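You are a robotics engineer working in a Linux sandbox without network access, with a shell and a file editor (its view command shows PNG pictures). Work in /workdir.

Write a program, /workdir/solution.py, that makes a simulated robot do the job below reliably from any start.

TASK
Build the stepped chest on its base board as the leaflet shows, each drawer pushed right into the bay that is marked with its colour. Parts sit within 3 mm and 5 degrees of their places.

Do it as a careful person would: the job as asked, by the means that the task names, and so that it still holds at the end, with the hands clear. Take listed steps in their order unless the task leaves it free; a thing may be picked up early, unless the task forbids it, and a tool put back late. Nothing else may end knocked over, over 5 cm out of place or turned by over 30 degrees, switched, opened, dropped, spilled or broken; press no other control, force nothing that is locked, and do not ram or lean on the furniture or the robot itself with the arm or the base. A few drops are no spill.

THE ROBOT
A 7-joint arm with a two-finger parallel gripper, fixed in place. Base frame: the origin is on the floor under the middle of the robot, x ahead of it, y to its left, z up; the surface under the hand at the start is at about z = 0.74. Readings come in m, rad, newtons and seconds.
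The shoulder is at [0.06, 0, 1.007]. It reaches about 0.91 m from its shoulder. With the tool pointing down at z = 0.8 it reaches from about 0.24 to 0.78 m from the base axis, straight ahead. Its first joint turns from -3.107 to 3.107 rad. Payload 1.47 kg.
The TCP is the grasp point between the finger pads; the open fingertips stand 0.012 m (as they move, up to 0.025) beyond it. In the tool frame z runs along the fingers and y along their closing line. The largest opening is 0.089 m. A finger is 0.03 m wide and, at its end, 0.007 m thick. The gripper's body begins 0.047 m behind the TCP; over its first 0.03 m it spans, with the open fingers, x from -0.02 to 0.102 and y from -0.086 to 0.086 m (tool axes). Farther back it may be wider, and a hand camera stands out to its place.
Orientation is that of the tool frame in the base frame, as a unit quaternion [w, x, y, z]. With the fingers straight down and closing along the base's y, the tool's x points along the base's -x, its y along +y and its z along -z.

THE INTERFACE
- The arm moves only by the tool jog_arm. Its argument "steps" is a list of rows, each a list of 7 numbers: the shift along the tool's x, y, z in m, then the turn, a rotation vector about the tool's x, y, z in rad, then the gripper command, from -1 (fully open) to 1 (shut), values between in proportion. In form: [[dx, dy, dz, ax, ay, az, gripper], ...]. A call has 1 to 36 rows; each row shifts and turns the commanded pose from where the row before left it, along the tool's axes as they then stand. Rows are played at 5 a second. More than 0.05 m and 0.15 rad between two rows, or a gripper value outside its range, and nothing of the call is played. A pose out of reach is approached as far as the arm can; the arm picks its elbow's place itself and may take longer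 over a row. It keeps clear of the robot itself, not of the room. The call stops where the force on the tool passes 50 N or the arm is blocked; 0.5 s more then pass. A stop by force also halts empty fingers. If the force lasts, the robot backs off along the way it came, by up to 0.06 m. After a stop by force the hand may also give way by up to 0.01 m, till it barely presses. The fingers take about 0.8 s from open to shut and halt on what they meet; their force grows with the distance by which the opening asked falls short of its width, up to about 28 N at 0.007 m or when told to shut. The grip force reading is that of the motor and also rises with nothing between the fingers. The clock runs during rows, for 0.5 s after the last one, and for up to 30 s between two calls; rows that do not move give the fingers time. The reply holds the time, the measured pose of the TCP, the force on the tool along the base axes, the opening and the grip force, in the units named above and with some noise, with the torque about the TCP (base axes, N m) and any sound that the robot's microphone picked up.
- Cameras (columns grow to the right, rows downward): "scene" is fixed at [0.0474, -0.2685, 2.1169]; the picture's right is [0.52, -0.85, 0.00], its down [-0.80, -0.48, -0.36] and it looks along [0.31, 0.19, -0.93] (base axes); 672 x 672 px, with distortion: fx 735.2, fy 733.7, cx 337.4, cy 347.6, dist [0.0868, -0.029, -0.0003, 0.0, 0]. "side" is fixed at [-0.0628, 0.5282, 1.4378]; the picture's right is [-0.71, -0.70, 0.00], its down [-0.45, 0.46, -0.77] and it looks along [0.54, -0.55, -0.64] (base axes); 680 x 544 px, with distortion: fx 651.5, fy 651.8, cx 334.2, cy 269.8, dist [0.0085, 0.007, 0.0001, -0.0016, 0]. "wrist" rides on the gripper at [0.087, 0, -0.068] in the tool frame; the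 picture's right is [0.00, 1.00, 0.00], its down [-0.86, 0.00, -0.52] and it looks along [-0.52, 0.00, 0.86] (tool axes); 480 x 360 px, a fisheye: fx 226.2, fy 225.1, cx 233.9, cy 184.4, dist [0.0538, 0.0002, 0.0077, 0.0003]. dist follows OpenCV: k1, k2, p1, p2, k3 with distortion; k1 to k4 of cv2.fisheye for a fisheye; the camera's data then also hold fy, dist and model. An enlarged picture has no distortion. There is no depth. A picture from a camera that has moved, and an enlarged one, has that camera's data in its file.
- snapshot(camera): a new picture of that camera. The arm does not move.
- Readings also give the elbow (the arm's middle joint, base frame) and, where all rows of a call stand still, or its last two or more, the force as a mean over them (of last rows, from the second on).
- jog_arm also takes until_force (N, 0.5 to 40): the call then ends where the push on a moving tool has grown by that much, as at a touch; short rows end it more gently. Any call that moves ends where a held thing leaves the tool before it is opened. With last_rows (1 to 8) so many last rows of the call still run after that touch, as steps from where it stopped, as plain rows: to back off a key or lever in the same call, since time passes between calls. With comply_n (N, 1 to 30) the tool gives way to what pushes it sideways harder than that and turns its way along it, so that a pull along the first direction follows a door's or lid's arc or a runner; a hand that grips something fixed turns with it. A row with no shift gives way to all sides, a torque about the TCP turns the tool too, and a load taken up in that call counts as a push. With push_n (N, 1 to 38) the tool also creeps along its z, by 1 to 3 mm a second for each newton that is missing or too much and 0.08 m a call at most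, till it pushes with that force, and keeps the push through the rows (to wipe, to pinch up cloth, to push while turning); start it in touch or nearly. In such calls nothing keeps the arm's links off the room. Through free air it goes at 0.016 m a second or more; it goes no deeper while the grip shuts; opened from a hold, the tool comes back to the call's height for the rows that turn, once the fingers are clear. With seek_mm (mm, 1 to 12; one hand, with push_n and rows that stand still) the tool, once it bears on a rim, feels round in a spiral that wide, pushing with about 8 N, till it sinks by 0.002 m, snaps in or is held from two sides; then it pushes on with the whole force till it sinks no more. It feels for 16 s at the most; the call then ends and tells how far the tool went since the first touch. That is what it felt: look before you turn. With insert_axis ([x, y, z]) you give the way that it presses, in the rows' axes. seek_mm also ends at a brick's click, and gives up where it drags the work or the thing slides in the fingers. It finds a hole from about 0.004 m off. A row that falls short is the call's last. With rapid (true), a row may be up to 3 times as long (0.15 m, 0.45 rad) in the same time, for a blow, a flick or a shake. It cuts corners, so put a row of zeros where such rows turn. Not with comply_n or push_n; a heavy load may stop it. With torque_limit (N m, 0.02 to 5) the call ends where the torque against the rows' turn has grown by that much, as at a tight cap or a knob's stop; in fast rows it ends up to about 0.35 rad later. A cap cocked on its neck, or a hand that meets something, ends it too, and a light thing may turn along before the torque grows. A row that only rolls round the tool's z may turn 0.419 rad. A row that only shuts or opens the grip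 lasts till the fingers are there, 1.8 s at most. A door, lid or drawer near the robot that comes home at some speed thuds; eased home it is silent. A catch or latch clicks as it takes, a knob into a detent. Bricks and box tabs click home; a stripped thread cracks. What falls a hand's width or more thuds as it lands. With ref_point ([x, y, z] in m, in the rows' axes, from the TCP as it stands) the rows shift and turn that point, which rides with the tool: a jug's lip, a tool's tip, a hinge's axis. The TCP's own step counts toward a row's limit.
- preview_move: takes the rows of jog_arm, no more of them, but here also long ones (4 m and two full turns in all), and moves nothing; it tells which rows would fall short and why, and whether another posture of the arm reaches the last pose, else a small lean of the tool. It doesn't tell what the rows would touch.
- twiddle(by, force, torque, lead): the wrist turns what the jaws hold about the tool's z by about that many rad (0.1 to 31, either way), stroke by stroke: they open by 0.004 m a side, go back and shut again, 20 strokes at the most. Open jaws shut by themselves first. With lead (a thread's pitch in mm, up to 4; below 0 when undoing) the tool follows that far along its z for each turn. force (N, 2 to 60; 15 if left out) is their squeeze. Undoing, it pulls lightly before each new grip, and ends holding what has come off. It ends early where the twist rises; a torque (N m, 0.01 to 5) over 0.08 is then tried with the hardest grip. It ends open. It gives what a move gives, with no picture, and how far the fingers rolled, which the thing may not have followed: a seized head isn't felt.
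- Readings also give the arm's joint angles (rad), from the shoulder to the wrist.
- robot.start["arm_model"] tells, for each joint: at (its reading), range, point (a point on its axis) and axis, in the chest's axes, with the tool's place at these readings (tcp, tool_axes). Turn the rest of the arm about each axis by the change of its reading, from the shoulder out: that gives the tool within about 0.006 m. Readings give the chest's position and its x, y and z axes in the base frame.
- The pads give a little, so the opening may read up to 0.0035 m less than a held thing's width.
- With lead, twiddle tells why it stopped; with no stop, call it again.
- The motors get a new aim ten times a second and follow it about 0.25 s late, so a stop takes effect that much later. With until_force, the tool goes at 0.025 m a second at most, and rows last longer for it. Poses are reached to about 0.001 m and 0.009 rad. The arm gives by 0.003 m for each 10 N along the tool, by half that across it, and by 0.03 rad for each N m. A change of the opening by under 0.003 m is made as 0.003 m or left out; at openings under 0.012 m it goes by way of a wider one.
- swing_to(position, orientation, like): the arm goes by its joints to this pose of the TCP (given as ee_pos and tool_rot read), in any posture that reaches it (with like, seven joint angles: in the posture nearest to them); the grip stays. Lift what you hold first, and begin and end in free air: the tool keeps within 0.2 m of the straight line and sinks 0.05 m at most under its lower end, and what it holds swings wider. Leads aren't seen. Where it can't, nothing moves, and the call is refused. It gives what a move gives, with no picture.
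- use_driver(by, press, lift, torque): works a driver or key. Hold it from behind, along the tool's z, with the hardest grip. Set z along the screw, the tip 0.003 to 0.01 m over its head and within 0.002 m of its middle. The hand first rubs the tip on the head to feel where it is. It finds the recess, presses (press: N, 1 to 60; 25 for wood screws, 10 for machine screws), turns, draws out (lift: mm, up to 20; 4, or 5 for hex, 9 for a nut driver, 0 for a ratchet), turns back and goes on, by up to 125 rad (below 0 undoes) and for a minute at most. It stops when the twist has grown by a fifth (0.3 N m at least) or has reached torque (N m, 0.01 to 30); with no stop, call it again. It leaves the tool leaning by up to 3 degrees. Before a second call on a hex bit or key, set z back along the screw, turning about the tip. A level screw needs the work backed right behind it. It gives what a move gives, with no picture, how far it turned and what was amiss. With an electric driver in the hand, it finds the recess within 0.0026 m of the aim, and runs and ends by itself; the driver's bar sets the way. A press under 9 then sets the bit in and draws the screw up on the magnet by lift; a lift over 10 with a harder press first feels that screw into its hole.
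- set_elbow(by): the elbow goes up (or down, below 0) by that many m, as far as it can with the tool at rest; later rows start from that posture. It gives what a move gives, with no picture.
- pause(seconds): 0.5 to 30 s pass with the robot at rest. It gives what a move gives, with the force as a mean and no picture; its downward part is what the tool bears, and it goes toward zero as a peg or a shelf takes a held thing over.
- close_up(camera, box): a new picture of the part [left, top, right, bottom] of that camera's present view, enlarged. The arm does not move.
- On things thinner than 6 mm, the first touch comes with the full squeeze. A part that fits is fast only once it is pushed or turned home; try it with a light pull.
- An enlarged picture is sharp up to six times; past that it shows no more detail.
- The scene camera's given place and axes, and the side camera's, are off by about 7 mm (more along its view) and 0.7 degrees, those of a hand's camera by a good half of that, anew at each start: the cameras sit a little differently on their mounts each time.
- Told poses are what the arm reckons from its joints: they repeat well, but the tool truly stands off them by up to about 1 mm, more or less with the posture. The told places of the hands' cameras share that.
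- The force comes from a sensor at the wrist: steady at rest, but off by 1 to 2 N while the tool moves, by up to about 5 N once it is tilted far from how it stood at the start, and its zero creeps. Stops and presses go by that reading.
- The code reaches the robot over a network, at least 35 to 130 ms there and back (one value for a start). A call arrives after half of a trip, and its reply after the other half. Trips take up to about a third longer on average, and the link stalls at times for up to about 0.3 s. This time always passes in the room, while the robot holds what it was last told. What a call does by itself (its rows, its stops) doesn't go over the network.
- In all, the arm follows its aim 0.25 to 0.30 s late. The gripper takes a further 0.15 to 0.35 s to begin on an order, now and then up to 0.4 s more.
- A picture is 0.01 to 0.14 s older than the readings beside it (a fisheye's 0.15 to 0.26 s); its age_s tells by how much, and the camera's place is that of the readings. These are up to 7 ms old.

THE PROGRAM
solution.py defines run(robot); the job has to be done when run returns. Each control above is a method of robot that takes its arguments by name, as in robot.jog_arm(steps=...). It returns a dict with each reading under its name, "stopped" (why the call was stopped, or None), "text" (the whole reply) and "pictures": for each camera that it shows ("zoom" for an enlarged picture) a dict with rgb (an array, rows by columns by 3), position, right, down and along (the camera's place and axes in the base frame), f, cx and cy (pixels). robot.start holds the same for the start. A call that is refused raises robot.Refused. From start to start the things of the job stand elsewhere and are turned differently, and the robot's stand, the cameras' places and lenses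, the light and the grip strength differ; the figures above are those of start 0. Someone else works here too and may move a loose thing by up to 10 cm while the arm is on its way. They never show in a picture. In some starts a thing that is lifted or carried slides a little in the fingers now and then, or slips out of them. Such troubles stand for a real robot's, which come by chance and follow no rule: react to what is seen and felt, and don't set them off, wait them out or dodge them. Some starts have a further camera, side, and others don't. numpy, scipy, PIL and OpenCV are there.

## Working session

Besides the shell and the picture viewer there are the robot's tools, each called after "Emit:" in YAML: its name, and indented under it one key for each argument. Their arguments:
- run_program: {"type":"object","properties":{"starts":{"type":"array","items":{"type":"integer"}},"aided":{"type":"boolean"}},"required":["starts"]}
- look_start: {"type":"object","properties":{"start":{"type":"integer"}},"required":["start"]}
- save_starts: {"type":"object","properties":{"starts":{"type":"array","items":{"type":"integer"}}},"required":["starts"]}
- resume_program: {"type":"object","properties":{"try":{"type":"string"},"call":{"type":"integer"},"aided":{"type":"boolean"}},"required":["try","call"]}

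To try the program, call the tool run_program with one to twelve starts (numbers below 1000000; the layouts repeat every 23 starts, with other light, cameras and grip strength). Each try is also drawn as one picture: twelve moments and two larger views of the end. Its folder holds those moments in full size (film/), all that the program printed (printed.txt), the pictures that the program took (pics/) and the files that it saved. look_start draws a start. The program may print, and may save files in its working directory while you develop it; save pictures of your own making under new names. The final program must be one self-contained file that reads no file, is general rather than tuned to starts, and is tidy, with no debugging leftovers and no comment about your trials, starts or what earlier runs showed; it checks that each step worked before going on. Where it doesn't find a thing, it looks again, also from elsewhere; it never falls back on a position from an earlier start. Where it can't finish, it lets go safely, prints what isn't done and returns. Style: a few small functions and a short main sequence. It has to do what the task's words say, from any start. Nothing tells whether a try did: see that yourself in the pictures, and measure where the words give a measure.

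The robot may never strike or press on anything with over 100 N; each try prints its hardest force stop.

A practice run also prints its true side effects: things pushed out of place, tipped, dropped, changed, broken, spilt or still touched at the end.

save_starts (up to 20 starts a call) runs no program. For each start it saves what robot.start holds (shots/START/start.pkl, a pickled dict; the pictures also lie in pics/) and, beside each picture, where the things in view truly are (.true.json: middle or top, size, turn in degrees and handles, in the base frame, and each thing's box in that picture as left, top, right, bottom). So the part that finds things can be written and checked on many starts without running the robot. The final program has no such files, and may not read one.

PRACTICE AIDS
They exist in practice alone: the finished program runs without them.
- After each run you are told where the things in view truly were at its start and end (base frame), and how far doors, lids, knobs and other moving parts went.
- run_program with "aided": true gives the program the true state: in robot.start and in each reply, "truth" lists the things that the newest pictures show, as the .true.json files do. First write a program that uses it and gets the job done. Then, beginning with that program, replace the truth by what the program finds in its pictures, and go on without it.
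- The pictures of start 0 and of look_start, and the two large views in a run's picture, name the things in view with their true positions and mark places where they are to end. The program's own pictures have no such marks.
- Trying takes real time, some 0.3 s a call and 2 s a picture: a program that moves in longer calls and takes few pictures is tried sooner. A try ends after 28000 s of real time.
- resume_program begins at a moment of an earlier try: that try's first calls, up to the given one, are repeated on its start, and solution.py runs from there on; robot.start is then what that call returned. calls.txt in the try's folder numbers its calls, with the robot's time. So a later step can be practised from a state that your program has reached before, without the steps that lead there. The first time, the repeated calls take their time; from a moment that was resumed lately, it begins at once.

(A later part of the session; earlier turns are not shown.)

```bash
cd /workdir; cat core.py
```

```text
"""Builds the stepped chest with the hand camera: find, grip, measure in the hand, fit, check."""
import cv2
import numpy as np
from scipy.optimize import least_squares
from scipy.spatial.transform import Rotation

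MM = 1e-3
FULL_OPENING = 88.8


class Trouble(Exception):
    """A step did not work; it may be tried again."""


class Lost(Exception):
    """The job cannot go on."""


# ---------------------------------------------------------------- poses

def pose(position=(0, 0, 0), rotation=np.eye(3)):
    T = np.eye(4)
    T[:3, :3], T[:3, 3] = rotation, position
    return T


def shift(x=0, y=0, z=0):
    """A translation in millimetres."""
    return pose(np.array([x, y, z]) * MM)


def turn(x=0, y=0, z=0):
    """A rotation by a rotation vector in radians."""
    return pose(rotation=Rotation.from_rotvec([x, y, z]).as_matrix())


def step_pose(step):
    return pose(step[:3]) @ turn(*step[3:6])


def step_between(A, B):
    """Shift and rotation vector that lead from A to B, in A's axes."""
    D = inv(A) @ B
    return np.r_[D[:3, 3], Rotation.from_matrix(D[:3, :3]).as_rotvec()]


def inv(T):
    return pose(-T[:3, :3].T @ T[:3, 3], T[:3, :3].T)


def apply(T, points):
    return np.asarray(points) @ T[:3, :3].T + T[:3, 3]


def unit(vectors):
    return vectors / (np.linalg.norm(vectors, axis=-1, keepdims=True) + 1e-12)


def heading(T, axis=0):
    return np.arctan2(T[1, axis], T[0, axis])


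def hand(camera_side, lean=0.0):
    """Fingers down, the camera towards that azimuth, the wrist leaning towards the camera."""
    return turn(z=camera_side) @ turn(y=lean) @ turn(x=np.pi)


def tip_length(opening):
    """How far (mm) the fingertips stand beyond the TCP at this opening (mm)."""
    return np.sqrt(55 ** 2 - (opening / 2 - 8.94) ** 2) - 30


def finger_blocks(opening, play=0):
    """The fingers, their links and the gripper's body in the tool frame, from this opening to play mm wider."""
    tip, inner, outer = tip_length(opening), opening / 2 + 0.6, min(opening + play, FULL_OPENING) / 2
    blocks = [(-23, 23, -52, 52, -150, -46)]
    for side in (-1, 1):
        blocks += [(-15, 15, *sorted([side * inner, side * (outer + 8)]), tip - 43, tip),
                   (-9, 9, *sorted([side * inner, side * (outer + 13)]), tip - 43, tip - 7),
                   (-15, 15, *sorted([side * inner, side * (outer + 42)]), -70, tip - 43)]
    return np.array(blocks).reshape(-1, 3, 2) * MM


def hand_blocks(opening, play=0):
    """The whole hand: the fingers, the camera, the box on its other side and the wrist."""
    rest = [(20, 104, -26, 26, -110, -45), (-58, -20, -36, 36, -124, -83), (-50, 50, -50, 50, -330, -122)]
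    return np.concatenate([finger_blocks(opening, play), np.reshape(rest, (-1, 3, 2)) * MM])


def box_corners(bounds):
    return np.array(np.meshgrid(*bounds)).reshape(3, -1).T


def boxes(solids):
    """Middles, axes and half sizes of all blocks in a list of (pose, blocks)."""
    listed = [(apply(T, blocks.mean(2)), np.tile(T[:3, :3].T, (len(blocks), 1, 1)), np.ptp(blocks, axis=2) / 2)
              for T, blocks in solids]
    return [np.concatenate(column) for column in zip(*listed)]


def gap(first, second, enough=20):
    """The least distance (mm, up to enough) between two sets of boxes, by separating axes; below 0 if they overlap."""
    (middle_a, axes_a, half_a), (middle_b, axes_b, half_b) = first, second
    span = (half_a[:, None] @ abs(axes_a)) + (half_b[:, None] @ abs(axes_b))[:, 0]
    i, j = np.nonzero((abs(middle_a[:, None] - middle_b) - span < enough * MM).all(-1))
    a, b = axes_a[i], axes_b[j]
    crossed = np.cross(a[:, :, None], b[:, None]).reshape(-1, 9, 3) + 1e-7
    axes = np.concatenate([a, b, unit(crossed)], 1)
    reach = abs(axes @ a.swapaxes(1, 2)) @ half_a[i, :, None] + abs(axes @ b.swapaxes(1, 2)) @ half_b[j, :, None]
    apart = (abs(axes @ (middle_a[i] - middle_b[j])[..., None]) - reach).max(1)
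    return apart.min(initial=enough * MM) / MM


def sweep(A, B, corners, long_way=False):
    """Poses about 20 mm apart along straight lines through the corners, turning from A's attitude to B's on the way."""
    swing = (heading(B, 1) - heading(A, 1) + np.pi) % (2 * np.pi) - np.pi
    swing -= 2 * np.pi * np.sign(swing) * long_way
    tilt = step_between(turn(z=swing) @ A, B)[3:]
    along = np.r_[0, np.cumsum(np.linalg.norm(np.diff(corners, axis=0), axis=1) + 1e-6)]
    count = int(max(along[-1] / (20 * MM), abs(swing) / 0.15, np.linalg.norm(tilt) / 0.15)) + 1
    for share in np.arange(count + 1) / count:
        position = [np.interp(share * along[-1], along, values) for values in np.transpose(corners)]
        yield pose(position) @ turn(z=share * swing) @ pose(rotation=A[:3, :3]) @ turn(*share * tilt)


# ---------------------------------------------------------------- the arm

class Arm:
    """Motion in base-frame poses on top of the robot's relative rows."""

    def __init__(self, robot):
        self.robot = robot
        self.model = robot.start["arm_model"]
        self.grip, self.holding = -1.0, 0
        self.dice = np.random.default_rng(0)
        self.read(robot.start, moved_freely=False)

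    def read(self, reply, moved_freely=True):
        self.reply = reply
        w, x, y, z = reply["tool_rot"]
        self.pose = pose(reply["ee_pos"], Rotation.from_quat([x, y, z, w]).as_matrix())
        self.opening = reply["grip_width"] / MM
        if moved_freely:
            lag = step_between(self.pose, self.aim)
            moved_freely = np.linalg.norm(lag[:3]) < 1.5 * MM and np.linalg.norm(lag[3:]) < 0.015
        if not moved_freely:
            self.aim = self.pose
        if self.holding and ("left the tool" in str(reply["stopped"]) or self.opening < self.holding - 3):
            self.holding = 0
            raise Trouble("it slipped out of the fingers")

    def forward(self, joints):
        m, T = self.model, np.eye(4)
        turns = Rotation.from_rotvec(np.array(m["axis"]) * (joints - m["at"])[:, None]).as_matrix()
        for R, point in zip(turns, np.array(m["point"])):
            T = T @ pose(point - R @ point, R)
        return pose(self.reply["chest position"]) @ T @ pose(m["tcp"], np.array(m["tool_axes"]).T)

    def posture(self, T):
        """Joint angles for T that keep clear of the joints' ends, or None if out of reach."""
        def cost(q):
            miss = step_between(self.forward(q), T)
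            ends = np.maximum(0, [abs(q[6]) - 2.4, q[3] - 2.65, 0.7 - q[3], abs(q[1]) - 1.3])
            return np.r_[miss[:3] * 300, miss[3:] * 100, 2 * ends, 0.1 * q[2], 0.1 * q[4]]
        azimuth = np.arctan2(T[1, 3], T[0, 3] - 0.06)
        roll = (azimuth - heading(T) + np.pi) % (2 * np.pi) - np.pi
        low, high = np.array(self.model["range"]).T
        best = None
        for side in {np.sign(roll) or 1, 1, -1} if abs(roll) > 2.3 else (0,):
            wrist = 2.4 * side if side else roll
            seed = [azimuth - 0.7 * side, 0.2, 0.7 * side, 1.8, 0, 1.2, wrist]
            fit = least_squares(cost, seed, bounds=(low, high), max_nfev=40, ftol=1e-3)
            if best is None or fit.cost < best.cost:
                best = fit
        reached = np.linalg.norm(best.fun[:6]) < 0.3 and 0.62 < best.x[3] < 3
        return best.x if reached else None

    def reaches(self, *poses):
        return all(self.posture(T) is not None for T in poses)

    def rows(self, targets, speed):
        """Rows along straight lines through the targets, speed mm to a row at most."""
        rows, at = [], self.aim
        for target in targets:
            start, step = at, step_between(at, target)
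            count = int(max(np.linalg.norm(step[:3]) / MM / speed, np.linalg.norm(step[3:]) / 0.12)) + 1
            for k in range(1, count + 1):
                following = start @ step_pose(step * k / count)
                rows.append([*map(float, step_between(at, following)), self.grip])
                at = following
        return rows

    def move(self, *targets, speed=30, rest=1, **options):
        """Goes through the targets; returns why it stopped early, or None."""
        rows = self.rows(targets, speed) + [[0] * 6 + [self.grip]] * rest
        for first in range(0, len(rows), 36):
            for row in rows[first:first + 36]:
                self.aim = self.aim @ step_pose(row)
            reply = self.robot.jog_arm(steps=rows[first:first + 36], **options)
            self.read(reply, moved_freely=not reply["stopped"])
            if reply["stopped"]:
                return reply["stopped"]
        return None

    def go(self, *targets, **options):
        """A move through free air that has to arrive."""
        stopped = self.move(*targets, **options)
        miss = step_between(self.pose, targets[-1])
        if stopped or np.linalg.norm(miss[:3]) > 4 * MM or np.linalg.norm(miss[3:]) > 0.04:
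            raise Trouble(f"the arm did not arrive ({stopped or 'out of reach'})")

    def overhead(self, T):
        """The pose above T, clear of the bench and well within reach; above a low pose the hand hangs straight."""
        spoke = T[:2, 3] - [0.06, 0]
        spoke *= np.clip(np.linalg.norm(spoke), 0.33, 0.55) / np.linalg.norm(spoke)
        attitude = T if T[2, 3] > 1.02 else hand(heading(T, 1) + np.pi / 2)
        return pose([0.06 + spoke[0], spoke[1], max(T[2, 3], 1.07)], attitude[:3, :3])

    def travel(self, T):
        """Up, across the bench by the joints, and down to T, warily among the things on the bench."""
        like, above = self.posture(T), self.overhead(T)
        if like is None:
            raise Trouble("a place is out of reach")
        if self.pose[2, 3] < 1.06:
            self.move(shift(z=25) @ self.aim, self.overhead(self.pose), rest=0)
        if self.pose[2, 3] < 1.02:
            raise Trouble("the arm cannot rise")
        if not self.swing(above, like):
            middle = pose([0.5, 0, 1.12]) @ hand(0)
            if not (self.swing(middle, self.posture(middle)) and self.swing(above, like)):
                raise Trouble("the arm found no way there")
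        if T[2, 3] < 0.92:
            self.go(above @ step_pose(step_between(above, T) * (above[2, 3] - 0.92) / (above[2, 3] - T[2, 3])), rest=0)
            self.go(T, rest=2, until_force=12)
        else:
            self.go(T, rest=2)

    def swing(self, T, like):
        x, y, z, w = Rotation.from_matrix(T[:3, :3]).as_quat()
        try:
            reply = self.robot.swing_to(position=T[:3, 3].tolist(), orientation=[w, x, y, z], like=like.tolist())
        except self.robot.Refused:
            return False
        self.read(reply, moved_freely=False)
        return True

    def can_follow(self, path):
        """Whether the arm gets through these poses from its present posture."""
        path = [self.aim, *path[:-1:len(path) // 30 + 1], path[-1]]
        rows = [[*map(float, step_between(A, B)), self.grip] for A, B in zip(path, path[1:])]
        try:
            text = self.robot.preview_move(steps=rows)["text"]
        except self.robot.Refused as refusal:
            text = f"fall short {refusal}"
        return "fall short" not in text

    def settle(self, T, point, axis):
        """Brings a point of the tool to its place under T, finely so across the axis, unless it touches on the way.
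        The arm moves in small steps, so a slight turn about the point gives it other places to reach."""
        if self.move(T, speed=5, rest=2, until_force=4):
            return
        for attempt in range(14):
            miss, twist = apply(T, point) - apply(self.pose, point), step_between(self.pose, T)[3:]
            miss, slack = miss - axis * (miss @ axis), 1 + attempt / 10
            if np.linalg.norm(twist) < 0.008 * slack:
                if np.linalg.norm(miss) < 0.35 * MM * slack:
                    return
                twist = (twist + self.dice.uniform(-0.004, 0.004, 3)) * (attempt % 3 == 2)
            self.go(pose(miss) @ self.aim @ pose(point) @ turn(*twist) @ pose(-point), rest=2)

    def glide(self, offset, **options):
        """A straight move by this base-frame offset (mm)."""
        return self.move(shift(*offset) @ self.aim, **options)

    def set_opening(self, opening, wait=True):
        self.grip, self.holding = float(np.clip(1 - 2 * opening / FULL_OPENING, -1, 1)), 0
        if wait:
            self.move(rest=4)


# ---------------------------------------------------------------- the hand camera

def camera_pose(picture):
    return pose(picture["position"], np.array([picture["right"], picture["down"], picture["along"]]).T)


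class View:
    """An enlarged picture with the tool's pose at that moment."""

    def __init__(self, picture, eye):
        self.rgb, self.eye, self.opening = picture["rgb"], eye, eye.arm.opening
        self.f, self.centre = picture["f"], np.array([picture["cx"], picture["cy"]])
        self.told = camera_pose(picture)
        self.smooth = cv2.GaussianBlur(np.sqrt(self.rgb.astype(np.float32)), (0, 0), 0.7)

    @property
    def camera(self):
        return self.told @ self.eye.error

    @property
    def tool(self):
        return self.told @ inv(self.eye.mount)

    def pixels(self, points, camera=None):
        local = apply(inv(self.camera if camera is None else camera), points)
        return local[..., :2] / np.maximum(local[..., 2:], 1e-3) * self.f + self.centre

    def fingers(self):
        return self.tool, finger_blocks(self.opening) + np.array([-1.4, 1.4]) * MM

    def clear(self):
        """1 where the fingers do not fill the picture."""
        mask = np.ones(self.rgb.shape[:2], np.float32)
        for block in self.fingers()[1]:
            corners = self.pixels(apply(self.tool, box_corners(block)))
            cv2.fillConvexPoly(mask, cv2.convexHull(np.clip(corners, -5000, 5000).astype(np.int32)), 0)
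        return mask

    def inside(self, pixels, margin=4):
        return ((pixels > margin) & (pixels < np.array(self.rgb.shape[1::-1]) - 1 - margin)).all(-1)


def sample(image, pixels):
    flat = pixels.reshape(len(pixels), -1, 2).astype(np.float32)
    values = cv2.remap(image, flat, None, cv2.INTER_LINEAR, borderMode=cv2.BORDER_REPLICATE)
    return values.reshape(pixels.shape[:-1] + image.shape[2:])


class Eye:
    """The hand camera, with the error of its told place once that is measured."""

    def __init__(self, arm):
        self.arm, self.lens = arm, arm.robot.start["pictures"]["wrist"]
        self.mount = inv(arm.pose) @ camera_pose(self.lens)
        self.error = np.eye(4)

    def look(self, points, margin=6):
        """An enlarged picture of these base-frame points."""
        local = apply(inv(self.arm.pose @ self.mount @ self.error), points)
        radius = np.hypot(local[:, 0], local[:, 1]) + 1e-9
        angle = np.arctan2(radius, local[:, 2])
        angle *= 1 + sum(k * angle ** (2 * n + 2) for n, k in enumerate(self.lens["dist"]))
        pixels = local[:, :2] * (angle / radius)[:, None] * self.lens["f"] + [self.lens["cx"], self.lens["cy"]]
        size = np.array(self.lens["rgb"].shape[1::-1])
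        low = np.clip(pixels.min(0) - margin, [40, 0], size - [80, 40])
        high = np.clip(pixels.max(0) + margin, low + 40, size - [40, 0])
        reply = self.arm.robot.close_up(camera="wrist", box=[*map(float, low), *map(float, high)])
        return View(reply["pictures"]["zoom"], self)

    def viewpoint(self, point, distance, orientation, angle=0.0):
        """The tool pose from which the point lies that far off, at that angle from the fingers' direction."""
        sight = np.array([-np.sin(angle), 0, np.cos(angle)]) * distance
        return pose(point) @ orientation @ pose(-sight - self.mount[:3, 3])
```

```bash
cd /workdir; cat vision.py
```

```text
from core import *


# ---------------------------------------------------------------- shapes (mm; x right, y to the back, z up)

def ring(x0, x1, y0, y1, z):
    corners = [(x0, y0, z), (x1, y0, z), (x1, y1, z), (x0, y1, z)]
    return [(corners[k], corners[(k + 1) % 4]) for k in range(4)]


def posts(xs, ys, z0, z1):
    return [((x, y, z0), (x, y, z1)) for x in xs for y in ys]


def along_y(xs, y0, y1, zs):
    return [((x, y0, z), (x, y1, z)) for x in xs for z in zs]


def along_x(x0, x1, ys, zs):
    return [((x0, y, z), (x1, y, z)) for y in ys for z in zs]


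class Shape:
    """edges: what is fitted to pictures; blocks: what hides and obstructs; plan: the light and dark patches seen
    from above, at plan_z; rest: its height over the mat where it is kept; twins: the axes about which half a turn
    changes nothing; handles: each block and axis across which the fingers can hold it."""

    def __init__(self, edges, blocks, plan=(), plan_z=0, rest=0, twins=(), handles=()):
        self.edges = np.array(edges, float).reshape(-1, 2, 3) * MM
        self.blocks = np.array(blocks, float).reshape(-1, 3, 2) * MM
        self.plan, self.plan_z, self.rest, self.twins, self.handles = plan, plan_z, rest, twins, handles
        self.size = self.blocks[..., 1].max(0) / MM
        self.corners = box_corners(np.c_[self.blocks[..., 0].min(0), self.blocks[..., 1].max(0)])
        self.middle, extent = self.corners.mean(0), np.ptp(self.corners, axis=0)
        self.core = (self.middle[:, None] + np.outer(np.maximum(extent / 2 - 9.5 * MM, MM), (-1, 1)))[None]

    def turned(self, T, axes):
        """The pose T, and T after half a turn about each of these axes through the middle."""
        return [T] + [T @ pose(self.middle) @ turn(*np.eye(3)[axis] * np.pi) @ pose(-self.middle) for axis in axes]

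    def alike(self, T):
        return self.turned(T, self.twins)


X, Y, Z = range(3)
COLUMNS = (-85.5, -28.5, 28.5, 85.5)
BAYS = (-57, 0, 57)
FLOORS = (0, 44.3, 88.3)
ROOFS = (126, 82, 38)
BASE_HEIGHT = 18
MARKS = [(x - 18.9, x + 6.9, -62, -50.1) for x in BAYS]


def base_board():
    holes = [(x - 4.8, x + 4.8, y - 10.3, y + 10.3) for x in COLUMNS for y in (-22, 22)]
    outline = (-107.9, 107.9, -65.9, 53.9)
    edges = [edge for box in holes + MARKS + [outline] for edge in ring(*box, 0)]
    return Shape(edges, [(*outline, -BASE_HEIGHT, 0)], [(*outline, 1)] + [(*box, -1) for box in holes + MARKS],
                 rest=BASE_HEIGHT)


def upright(height, sides, ledge):
    """sides: for each face with a panel groove (-1 left, 1 right) the heights of its shelf grooves."""
    edges = along_y((-4.3, 4.3), -45, 34, [height]) + along_x(-4.2, 4.2, (-45, 45), [height])
    edges += along_y((-4.3, 4.3), 40, 45, [height]) + posts((-4.3, 4.3), (-45, 45), 0, height)
    edges += along_x(-4.5, 4.5, [-45], [0])
    for side, grooves in sides.items():
        edges += along_y([1.7 * side], 35, 39.6, [height]) + along_x(1.7 * side, 4.2 * side, (35, 39.6), [height])
        edges += along_y([4.5 * side], -45, 34, [z + rise for z in grooves for rise in (0, 6.6)])
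        edges += along_x(1.5 * side, 4.5 * side, [-45], [z + rise for z in grooves for rise in (0, 6.6)])
        edges += posts([4.5 * side], (35, 39.6), 0, height)
    edges += (along_y([8.5], -35, 34, (height - 44, height - 50)) + along_x(4.5, 8.5, [-35], (height - 44, height - 50))) * ledge
    edges += along_x(-2.6, 2.6, (-15, 15), [height])
    for y0, y1 in ((-45, -32), (-12, 12), (32, 45)):
        edges += along_y((-4.5, 4.5), y0, y1, [0])
    edges += posts((-4.5, 4.5), (-32, -12, 12, 32), -9, 0) + posts((-2.6, 2.6), (-15, 15), height, height + 5)
    edges += along_y((-3, 3), -29, -15, [-12]) + along_y((-3, 3), 15, 29, [-12]) + along_y((-1.5, 1.5), -13, 13, [height + 7.5])
    blocks = [(-4.4, 4.4, -45, 45, 0, height), (-2.7, 2.7, -15, 15, height, height + 7.5)]
    blocks += [(-4.4, 4.4, y - 10, y + 10, -12, 0) for y in (-22, 22)]
    blocks += [(4.5, 8.5, -35, 34, height - 50, height - 44)] * ledge
    return Shape(edges, blocks, rest=18.3, handles=((0, X), (0, Z), (1, Y), (2, Y), (3, Y)))


def back_panel(height, rest):
    edges = ring(-25.5, 25.5, -1.15, 1.15, height) + posts((-26.3, 26.3), (-2, 2), 2, height - 2)
    edges += along_y((-26.3, 26.3), -2, 2, [2]) + along_x(-26.3, 26.3, (-2, 2), [height - 2])
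    edges += along_x(-25.5, 25.5, (-1.15, 1.15), [0])
    blocks = [(-26.3, 26.3, -2, 2, 2, height - 2), (-25.9, 25.9, -1.5, 1.5, 0, height)]
    return Shape(edges, blocks, rest=rest, twins=(X, Y, Z), handles=((0, X), (0, Y), (1, Z)))


def crest_strip():
    arch = [(-30, 0), (-30, 13), (-20, 20), (-7, 23), (7, 23), (20, 20), (30, 13), (30, 0)]
    edges = [((a[0], y, a[1]), (b[0], y, b[1])) for a, b in zip(arch, arch[1:]) for y in (-3, 3)]
    edges += along_y((-30, 30), -3, 3, (0, 13)) + along_y((-20, 20), -3, 3, [20])
    edges += along_x(-30, -15, (-3, 3), [0]) + along_x(15, 30, (-3, 3), [0])
    edges += posts((-15, 15), (-3, 3), -5, 0) + along_x(-13.7, 13.7, (-1.8, 1.8), [-7.5])
    blocks = [(-30, 30, -3, 3, 0, 13), (-20, 20, -3, 3, 0, 20), (-7, 7, -3, 3, -7.5, 23), (-15, 15, -3, 3, -7.5, 0)]
    blocks += [(-x, x, -3, 3, 0, z) for x, z in ((27.5, 15.5), (25, 17.2), (22.5, 19), (16, 21.3), (11.5, 22.4))]
    return Shape(edges, blocks, rest=22, twins=(Z,), handles=((0, X), (1, Y), (2, Z), (3, X)))


def top_board(half, slots, twin):
    outline = (-half, half, -46.9, 46.9)
    edges = [edge for box in [outline] + slots for z in (8, 0) for edge in ring(*box, z)]
    return Shape(edges, [(*outline, 0, 8)], [(*outline, 1)] + [(*box, -1) for box in slots], 8, 20.3,
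                 twins=(twin,), handles=((0, X), (0, Z)))


def shelf_board():
    edges = along_y((-26.4, 26.4), -35.5, 35.5, (6, 0)) + along_x(-25, 25, (-39.5, 39.5), (4.8, 1.2))
    blocks = [(-26.4, 26.4, -35.5, 35.5, 0, 6), (-25.2, 25.2, -39.5, 39.5, 1.2, 4.8)]
    return Shape(edges, blocks, [(-26.4, 26.4, -39, 39, 1)], 6, 20.4, (X, Y, Z), ((0, X), (1, Y), (0, Z)))


def drawer_box():
    edges = ring(-23.3, 23.3, 0, 5.8, 36.9) + posts((-23.3, 23.3), (0, 5.8), 0, 36.9) + along_x(-23.3, 23.3, (0, 5.8), [0])
    edges += along_y((-23.3, 23.3, -19.5, 19.5), 7, 72, [31]) + along_y((-23.3, 23.3), 7, 72, [0])
    edges += along_x(-19.5, 19.5, [72.8], [31]) + along_x(-20, 20, [78.3], (2, 29.3)) + posts((-21.3, 21.3), [78.3], 2, 29.3)
    blocks = [(-23.3, 23.3, 0, 5.8, 0, 36.9), (-23.3, 23.3, 0, 75, 0, 31), (-21.3, 21.3, 0, 78.3, 2, 29.3), (-6.5, 6.5, -14, 0, 12, 25)]
    return Shape(edges, blocks, [(-23.3, 23.3, 6, 78, 1), (-19.5, 19.5, 6, 72.8, -1)], 31,
                 handles=((1, X), (2, Y), (1, Z)))


def rails(half):
    ridges = [(-half, half, y, y + 8) for y in (-24, 16)]
    edges = ring(*ridges[0], 20) + ring(*ridges[1], 20) + ring(-half, half, -24, 24, 0)
    blocks = [(*ridge, 0, 20) for ridge in ridges] + [(-half, half, -24, 24, 0, 10)]
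    return Shape(edges, blocks, [(-half, half, -24, 24, 1)], 20, twins=(Z,))


def rack(half_length, half_depth, height, walls):
    outline = (-half_length, half_length, -half_depth, half_depth)
    edges = ring(*outline, height) + ring(*outline, 0)
    return Shape(edges, [(*wall, 0, height) for wall in walls], [(*outline, 1)], height, twins=(Z,))


BASE = base_board()
UPRIGHTS = {"tall end upright": upright(126, {1: (38, 82)}, False),
            "tall inner upright": upright(126, {-1: (38, 82), 1: (38,)}, True),
            "medium upright": upright(82, {-1: (38,), 1: ()}, True), "short upright": upright(38, {-1: ()}, False)}
PANELS = {"tall back panel": back_panel(125.5, 3.7), "medium back panel": back_panel(81.5, 5.7),
          "short back panel": back_panel(37.5, 15.7)}
CREST = crest_strip()
NARROW_TOP = top_board(28.9, [(20, 25.9, -15.5, 15.5)], X)
WIDE_TOP = top_board(34.4, [(25.5, 31.4, -15.4, 15.4), (-31.4, -25.5, -15.4, 15.4), (-15.3, 15.3, 24.7, 31.3)], Y)
SHELF = shelf_board()
DRAWER = drawer_box()
UPRIGHT_RACK = rack(100, 54, 24, [(max(x - 19.5, -100), min(x + 19.5, 100), -54, 54) for x in range(-100, 101, 50)]
                    + [(-100, 100, -54, -46), (-100, 100, 46, 54)])
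PANEL_RACK = rack(143, 22, 28, [(-143, 143, -22, -3), (-143, 143, 3, 22)]
                  + [(x - 3, x + 3, -3, 3) for x in range(-140, 141, 70)])
TOP_RAILS, SHELF_RAILS = rails(135), rails(125)
TABLE = Shape([], [(-900, 900, -900, 900, -100, 0)])
UNDERLAY = Shape(ring(-125, 125, -83, 71, -7), [(-125, 125, -83, 71, -BASE_HEIGHT, -7)])
LEAFLET = Shape([], [(-216, 216, -8, 150, -60, 300)], [(-210, 210, 0, 120, 1)], twins=(Z,))


# ---------------------------------------------------------------- finding and fitting

def search(views, shape, floor, centre, extent, count=1, grain=1.5 * MM):
    """The best places, as (score, pose), where the shape's plan shows within extent of centre."""
    height = floor + (shape.rest + shape.plan_z) * MM
    corner = np.asarray(centre[:2]) - extent
    size = tuple(int(n) for n in 2 * np.asarray(extent) * np.ones(2) / grain)
    to_base = np.array([[grain, 0, corner[0]], [0, grain, corner[1]], [0, 0, height], [0, 0, 1]])
    field, weight = np.zeros(size[::-1] + (2,), np.float32), np.zeros(size[::-1], np.float32)
    for view in views:
        lens = np.array([[view.f, 0, view.centre[0]], [0, view.f, view.centre[1]], [0, 0, 1]])
        warp = lens @ inv(view.camera)[:3] @ to_base
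        flat, seen = (cv2.warpPerspective(image, warp, size, flags=cv2.INTER_LINEAR | cv2.WARP_INVERSE_MAP)
                      for image in (view.smooth[..., 0].copy(), view.clear()))
        seen = cv2.erode((seen > 0.99).astype(np.float32), np.ones((7, 7), np.uint8))
        slope = np.dstack(np.gradient(cv2.GaussianBlur(flat, (0, 0), 0.8)))[..., ::-1]
        field += slope * (seen / np.sqrt((slope ** 2).sum(-1) + 0.3 ** 2))[..., None]
        weight += seen
    field /= np.maximum(weight, 1)[..., None]
    light = -(np.gradient(field[..., 0], axis=1) + np.gradient(field[..., 1], axis=0))
    reach = int(np.linalg.norm(shape.corners[:, :2], axis=1).max() / grain) + 3
    grid = np.dstack(np.meshgrid(*[np.arange(-reach, reach + 1) * grain / MM] * 2))
    rim = sum(2 * (x1 - x0 + y1 - y0) for x0, x1, y0, y1, _ in shape.plan) * MM / grain
    best, yaws = np.zeros_like(light), np.zeros_like(light)
    for yaw in np.arange(-np.pi, 0 if Z in shape.twins else np.pi, 2.0 / reach):
        x, y = np.moveaxis(grid @ turn(z=yaw)[:2, :2], -1, 0)
        mask = sum(sign * np.clip(np.minimum(x - x0, x1 - x) * MM / grain + 0.5, 0, 1)
                   * np.clip(np.minimum(y - y0, y1 - y) * MM / grain + 0.5, 0, 1) for x0, x1, y0, y1, sign in shape.plan)
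        score = cv2.filter2D(light, -1, np.minimum(mask, 1).astype(np.float32) / rim, borderType=cv2.BORDER_CONSTANT)
        yaws[score > best] = yaw
        best = np.maximum(best, score)
    found = []
    for _ in range(count):
        row, column = np.unravel_index(best.argmax(), best.shape)
        place = [*(corner + np.array([column, row]) * grain), floor + shape.rest * MM]
        found.append((float(best[row, column]), pose(place) @ turn(z=yaws[row, column])))
        cv2.circle(best, (int(column), int(row)), int(20 * MM / grain), 0, -1)
    return found


def hidden(points, camera, blockers):
    """Which base-frame points lie behind one of the (pose, blocks) as seen from the camera's place."""
    behind = np.zeros(len(points), bool)
    for T, blocks in blockers:
        start = apply(inv(T), points)[:, None]
        ray = apply(inv(T), camera) - start + 1e-9
        ray /= np.linalg.norm(ray, axis=-1, keepdims=True)
        low, high = (blocks[..., 0] + 0.45 * MM - start) / ray, (blocks[..., 1] - 0.45 * MM - start) / ray
        enter, leave = np.minimum(low, high).max(-1), np.maximum(low, high).min(-1)
        behind |= ((leave > enter) & (leave > 0)).any(1)
    return behind


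def edge_points(view, shape, T, blockers):
    """Points along the shape's visible edges, with their pixels, the edges' directions and their edges' point counts."""
    ends = view.pixels(apply(T, shape.edges))
    lengths = np.linalg.norm(ends[:, 1] - ends[:, 0], axis=1)
    counts = np.clip(lengths // 7 + (lengths > 5), 0, 60).astype(int)
    edge = np.repeat(np.arange(len(counts)), counts)
    share = np.concatenate([(np.arange(n) + 1) / (n + 1) for n in counts])[:, None]
    points = shape.edges[edge, 0] * (1 - share) + shape.edges[edge, 1] * share
    placed = apply(T, points)
    pixels = view.pixels(placed)
    run = view.pixels(placed + (shape.edges[edge, 1] - shape.edges[edge, 0]) @ T[:3, :3].T * 0.01) - pixels
    run /= np.linalg.norm(run, axis=1, keepdims=True) + 1e-9
    keep = view.inside(pixels) & ~hidden(placed, view.camera[:3, 3], [(T, shape.blocks), view.fingers(), *blockers])
    points, pixels, run, edge = points[keep], pixels[keep], run[keep], edge[keep]
    gap = pixels[:, None] - pixels
    across = abs(gap[..., 0] * run[:, 1] - gap[..., 1] * run[:, 0])
    crowded = (across < 3) & ((gap ** 2).sum(-1) < 64) & (abs(run @ run.T) > 0.9) & (edge[:, None] > edge)
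    keep = ~crowded.any(1)
    return points[keep], pixels[keep], run[keep], np.bincount(edge[keep], minlength=1)[edge[keep]]


def nearest_edge(view, pixels, run, reach):
    """Offset (px) to the clearest edge across each pixel, and that edge's strength."""
    normal = run[:, ::-1] * [-1, 1]
    across = np.arange(-np.ceil(reach.max()) - 1, np.ceil(reach.max()) + 1.1, 0.5)
    spots = (pixels[:, None, None] + normal[:, None, None] * across[:, None, None]
             + run[:, None, None] * np.arange(-3, 4)[:, None])
    profile = sample(view.smooth, spots).mean(2)
    slope = np.linalg.norm(profile[:, 2:] - profile[:, :-2], axis=-1)
    before, here, after, across = slope[:, :-2], slope[:, 1:-1], slope[:, 2:], across[2:-2]
    peaks = here * (here > before) * (here >= after) * (abs(across) <= reach[:, None])
    pick = np.arange(len(pixels)), (peaks * np.exp(-0.5 * (across / reach[:, None]) ** 2)).argmax(1)
    bend = np.minimum(before - 2 * here + after, -1e-6)[pick]
    return across[pick[1]] + np.clip(0.25 * (before - after)[pick] / bend, -0.5, 0.5), peaks[pick], normal


def refine(views, shape, T, spread, reaches=(3, 2, 1.2, 0.7, 0.5, 0.5), blockers=(), pivot=(0, 0, 0)):
    """Fits the shape's edges to the pictures. spread: how far (mm, mrad) the pose may be off, about the pivot.
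    Returns the pose and the share of its visible edges that the pictures bear out."""
    start, step, support = T @ pose(pivot), np.zeros(6), 0.0
    for reach in reaches:
        slopes, misses, strengths, counts = [], [], [], []
        for view in views:
            points, pixels, run, count = edge_points(view, shape, T, blockers)
            if len(points):
                to_camera = inv(view.camera) @ T
                scale = view.f / apply(to_camera, points)[:, 2] * MM
                offset, strength, normal = nearest_edge(view, pixels, run, np.maximum(reach * scale, 1.5))
                push = np.c_[normal, -(normal * (pixels - view.centre)).sum(1) / view.f] @ to_camera[:3, :3]
                slopes.append(np.c_[push, np.cross(points - pivot, push)])
                misses.append(offset / scale)
                strengths.append(strength)
                counts.append(count)
        if sum(map(len, misses)) < 12:
            return T, 0.0
        J, miss, strength, count = map(np.concatenate, (slopes, misses, strengths, counts))
        change, stiffness = np.zeros(6), np.diag(1 / np.square(spread))
        worth = 1 / (0.25 ** 2 + count * 0.15 ** 2)
        for width in np.array([1, 0.5, 0.3, 0.3, 0.3]) * reach:
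            left = miss - J @ change
            weight = worth * np.minimum(strength / 0.5, 1) ** 2 / (1 + (left / width) ** 2) ** 2
            change = np.linalg.solve((J.T * weight) @ J + stiffness, (J.T * weight) @ miss - stiffness @ step)
        step += change
        T = start @ step_pose(step * MM) @ inv(pose(pivot))
        support = float(np.average((strength > 0.15) & (abs(miss - J @ change) < 0.7 * reach), weights=worth))
    return T, support


FREE = (20, 20, 20, 50, 50, 100)
FLAT = (10, 10, 0.1, 0.5, 0.5, 100)


def find_base(arm, eye):
    """A first pose of the base board from high above, with the picture."""
    for y in (0, 0.25, -0.25):
        arm.travel(eye.viewpoint([0.52, y, 0.74], 0.47, hand(0, -0.42), 0.42))
        view = eye.look([[x, y + side, 0.74] for x in (0.3, 0.75) for side in (-0.27, 0, 0.27)], 0)
        T = search([view], BASE, 0.74, (0.52, y), 0.3)[0][1]
        T, support = refine([view], BASE, T, FREE, (6, 4, 3, 2, 1.2, 1.2))
        if support > 0.7:
            return T, view
    raise Trouble("the base board was not found")


def calibrate(arm, eye):
    """Measures the camera's mounting error from several sides of the base board; returns the board's pose."""
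    base, view = find_base(arm, eye)
    sights = [(view, view.pixels(apply(base, BASE.edges[:, 0])))]
    stands = [(-1.6, 0.2, 0.35, -110), (-1.6, -0.5, 0.6, 110), (0, -0.5, 0.45, -130), (0, -0.5, 0.45, 130),
              (0, 0.2, 0.3, 0), (1.6, -0.5, 0.6, -110), (1.6, 0.2, 0.35, 110)]
    for side, lean, angle, aside in stands:
        level = hand(heading(base) + np.pi / 2 + side, lean)
        arm.go(eye.viewpoint(base[:3, 3], 0.28, level, angle) @ shift(y=aside), rest=2)
        view = eye.look(apply(base, BASE.corners), 18)
        T = search([view], BASE, base[2, 3] - BASE_HEIGHT * MM, base[:2, 3], 0.16, grain=2 * MM)[0][1]
        T, support = refine([view], BASE, T, FREE, (6, 4, 3, 2, 1.2, 0.7, 0.5, 0.5))
        if support > 0.7:
            sights.append((view, view.pixels(apply(T, BASE.edges[:, 0]))))
    if len(sights) < 5:
        raise Trouble("the base board could not be measured")

    def level_base(x):
        return pose(base[:3, 3] + x[6:9] * MM) @ turn(z=heading(base) + x[9] * MM)

    def misses(x):
        points = apply(level_base(x), BASE.edges[:, 0])
        return np.concatenate([(view.pixels(points, view.told @ step_pose(x[:6] * MM)) - seen).ravel() * 270 / view.f
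                               for view, seen in sights])
    x = least_squares(misses, np.zeros(10), loss="soft_l1", f_scale=0.3).x
    eye.error = step_pose(x[:6] * MM)
    return level_base(x)


def survey(arm, eye, base, offset=0.0):
    """Pictures of the whole bench from three places high above it."""
    views, floor = [], base[2, 3] - BASE_HEIGHT * MM
    sides = np.array([0.32, 0, -0.32]) * (1 if arm.pose[1, 3] > base[1, 3] else -1)
    for y in base[1, 3] + sides + offset:
        x = base[0, 3] - 0.04
        arm.travel(eye.viewpoint([x, y, floor], 0.47, hand(0, -0.42), 0.42))
        for near, far in ((-0.2, 0.2), (0.08, 0.52)):
            views.append(eye.look([[x + a, y + b, floor] for a in (near, far) for b in (-0.25, 0, 0.25)], 0))
    return views


def colours(views, points):
    """For each view the shares of red, green and blue (per cent) at base-frame points; NaN where it does not show them."""
    shares = []
    for view in views:
        pixels = view.pixels(points)
        rgb = sample(view.smooth, pixels) ** 2
        shown = view.inside(pixels) & (sample(view.clear(), pixels) > 0.99)
        shares.append(np.where(shown[..., None], 100 * rgb / (rgb.sum(-1, keepdims=True) + 1e-6), np.nan))
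    return np.array(shares)


def colour_along(views, T, start, end):
    """The usual colour along a line given in T's axes (mm)."""
    shares = colours(views, apply(T, np.linspace(start, end, 9) * MM)).reshape(-1, 3)
    shares = shares[~np.isnan(shares[:, 0])]
    return np.median(shares, axis=0) if len(shares) else np.zeros(3)


def free_spots(views, base):
    """Points on the bench with bare mat all round them."""
    grid = np.dstack(np.meshgrid(np.arange(-500, 500, 5), np.arange(-250, 200, 5), -BASE_HEIGHT))
    points = apply(base, grid * MM)
    shares = colours(views, points)
    bare = (np.linalg.norm(shares - np.nanmedian(shares.reshape(-1, 3), axis=0), axis=-1) < 4).any(0)
    bare = cv2.morphologyEx(bare.astype(np.uint8), cv2.MORPH_CLOSE, np.ones((3, 3), np.uint8))
    room = cv2.distanceTransform(np.pad(bare, 1), cv2.DIST_L2, 5)[1:-1, 1:-1] * 5
    return list(points[::8, ::8][room[::8, ::8] > 45])
```

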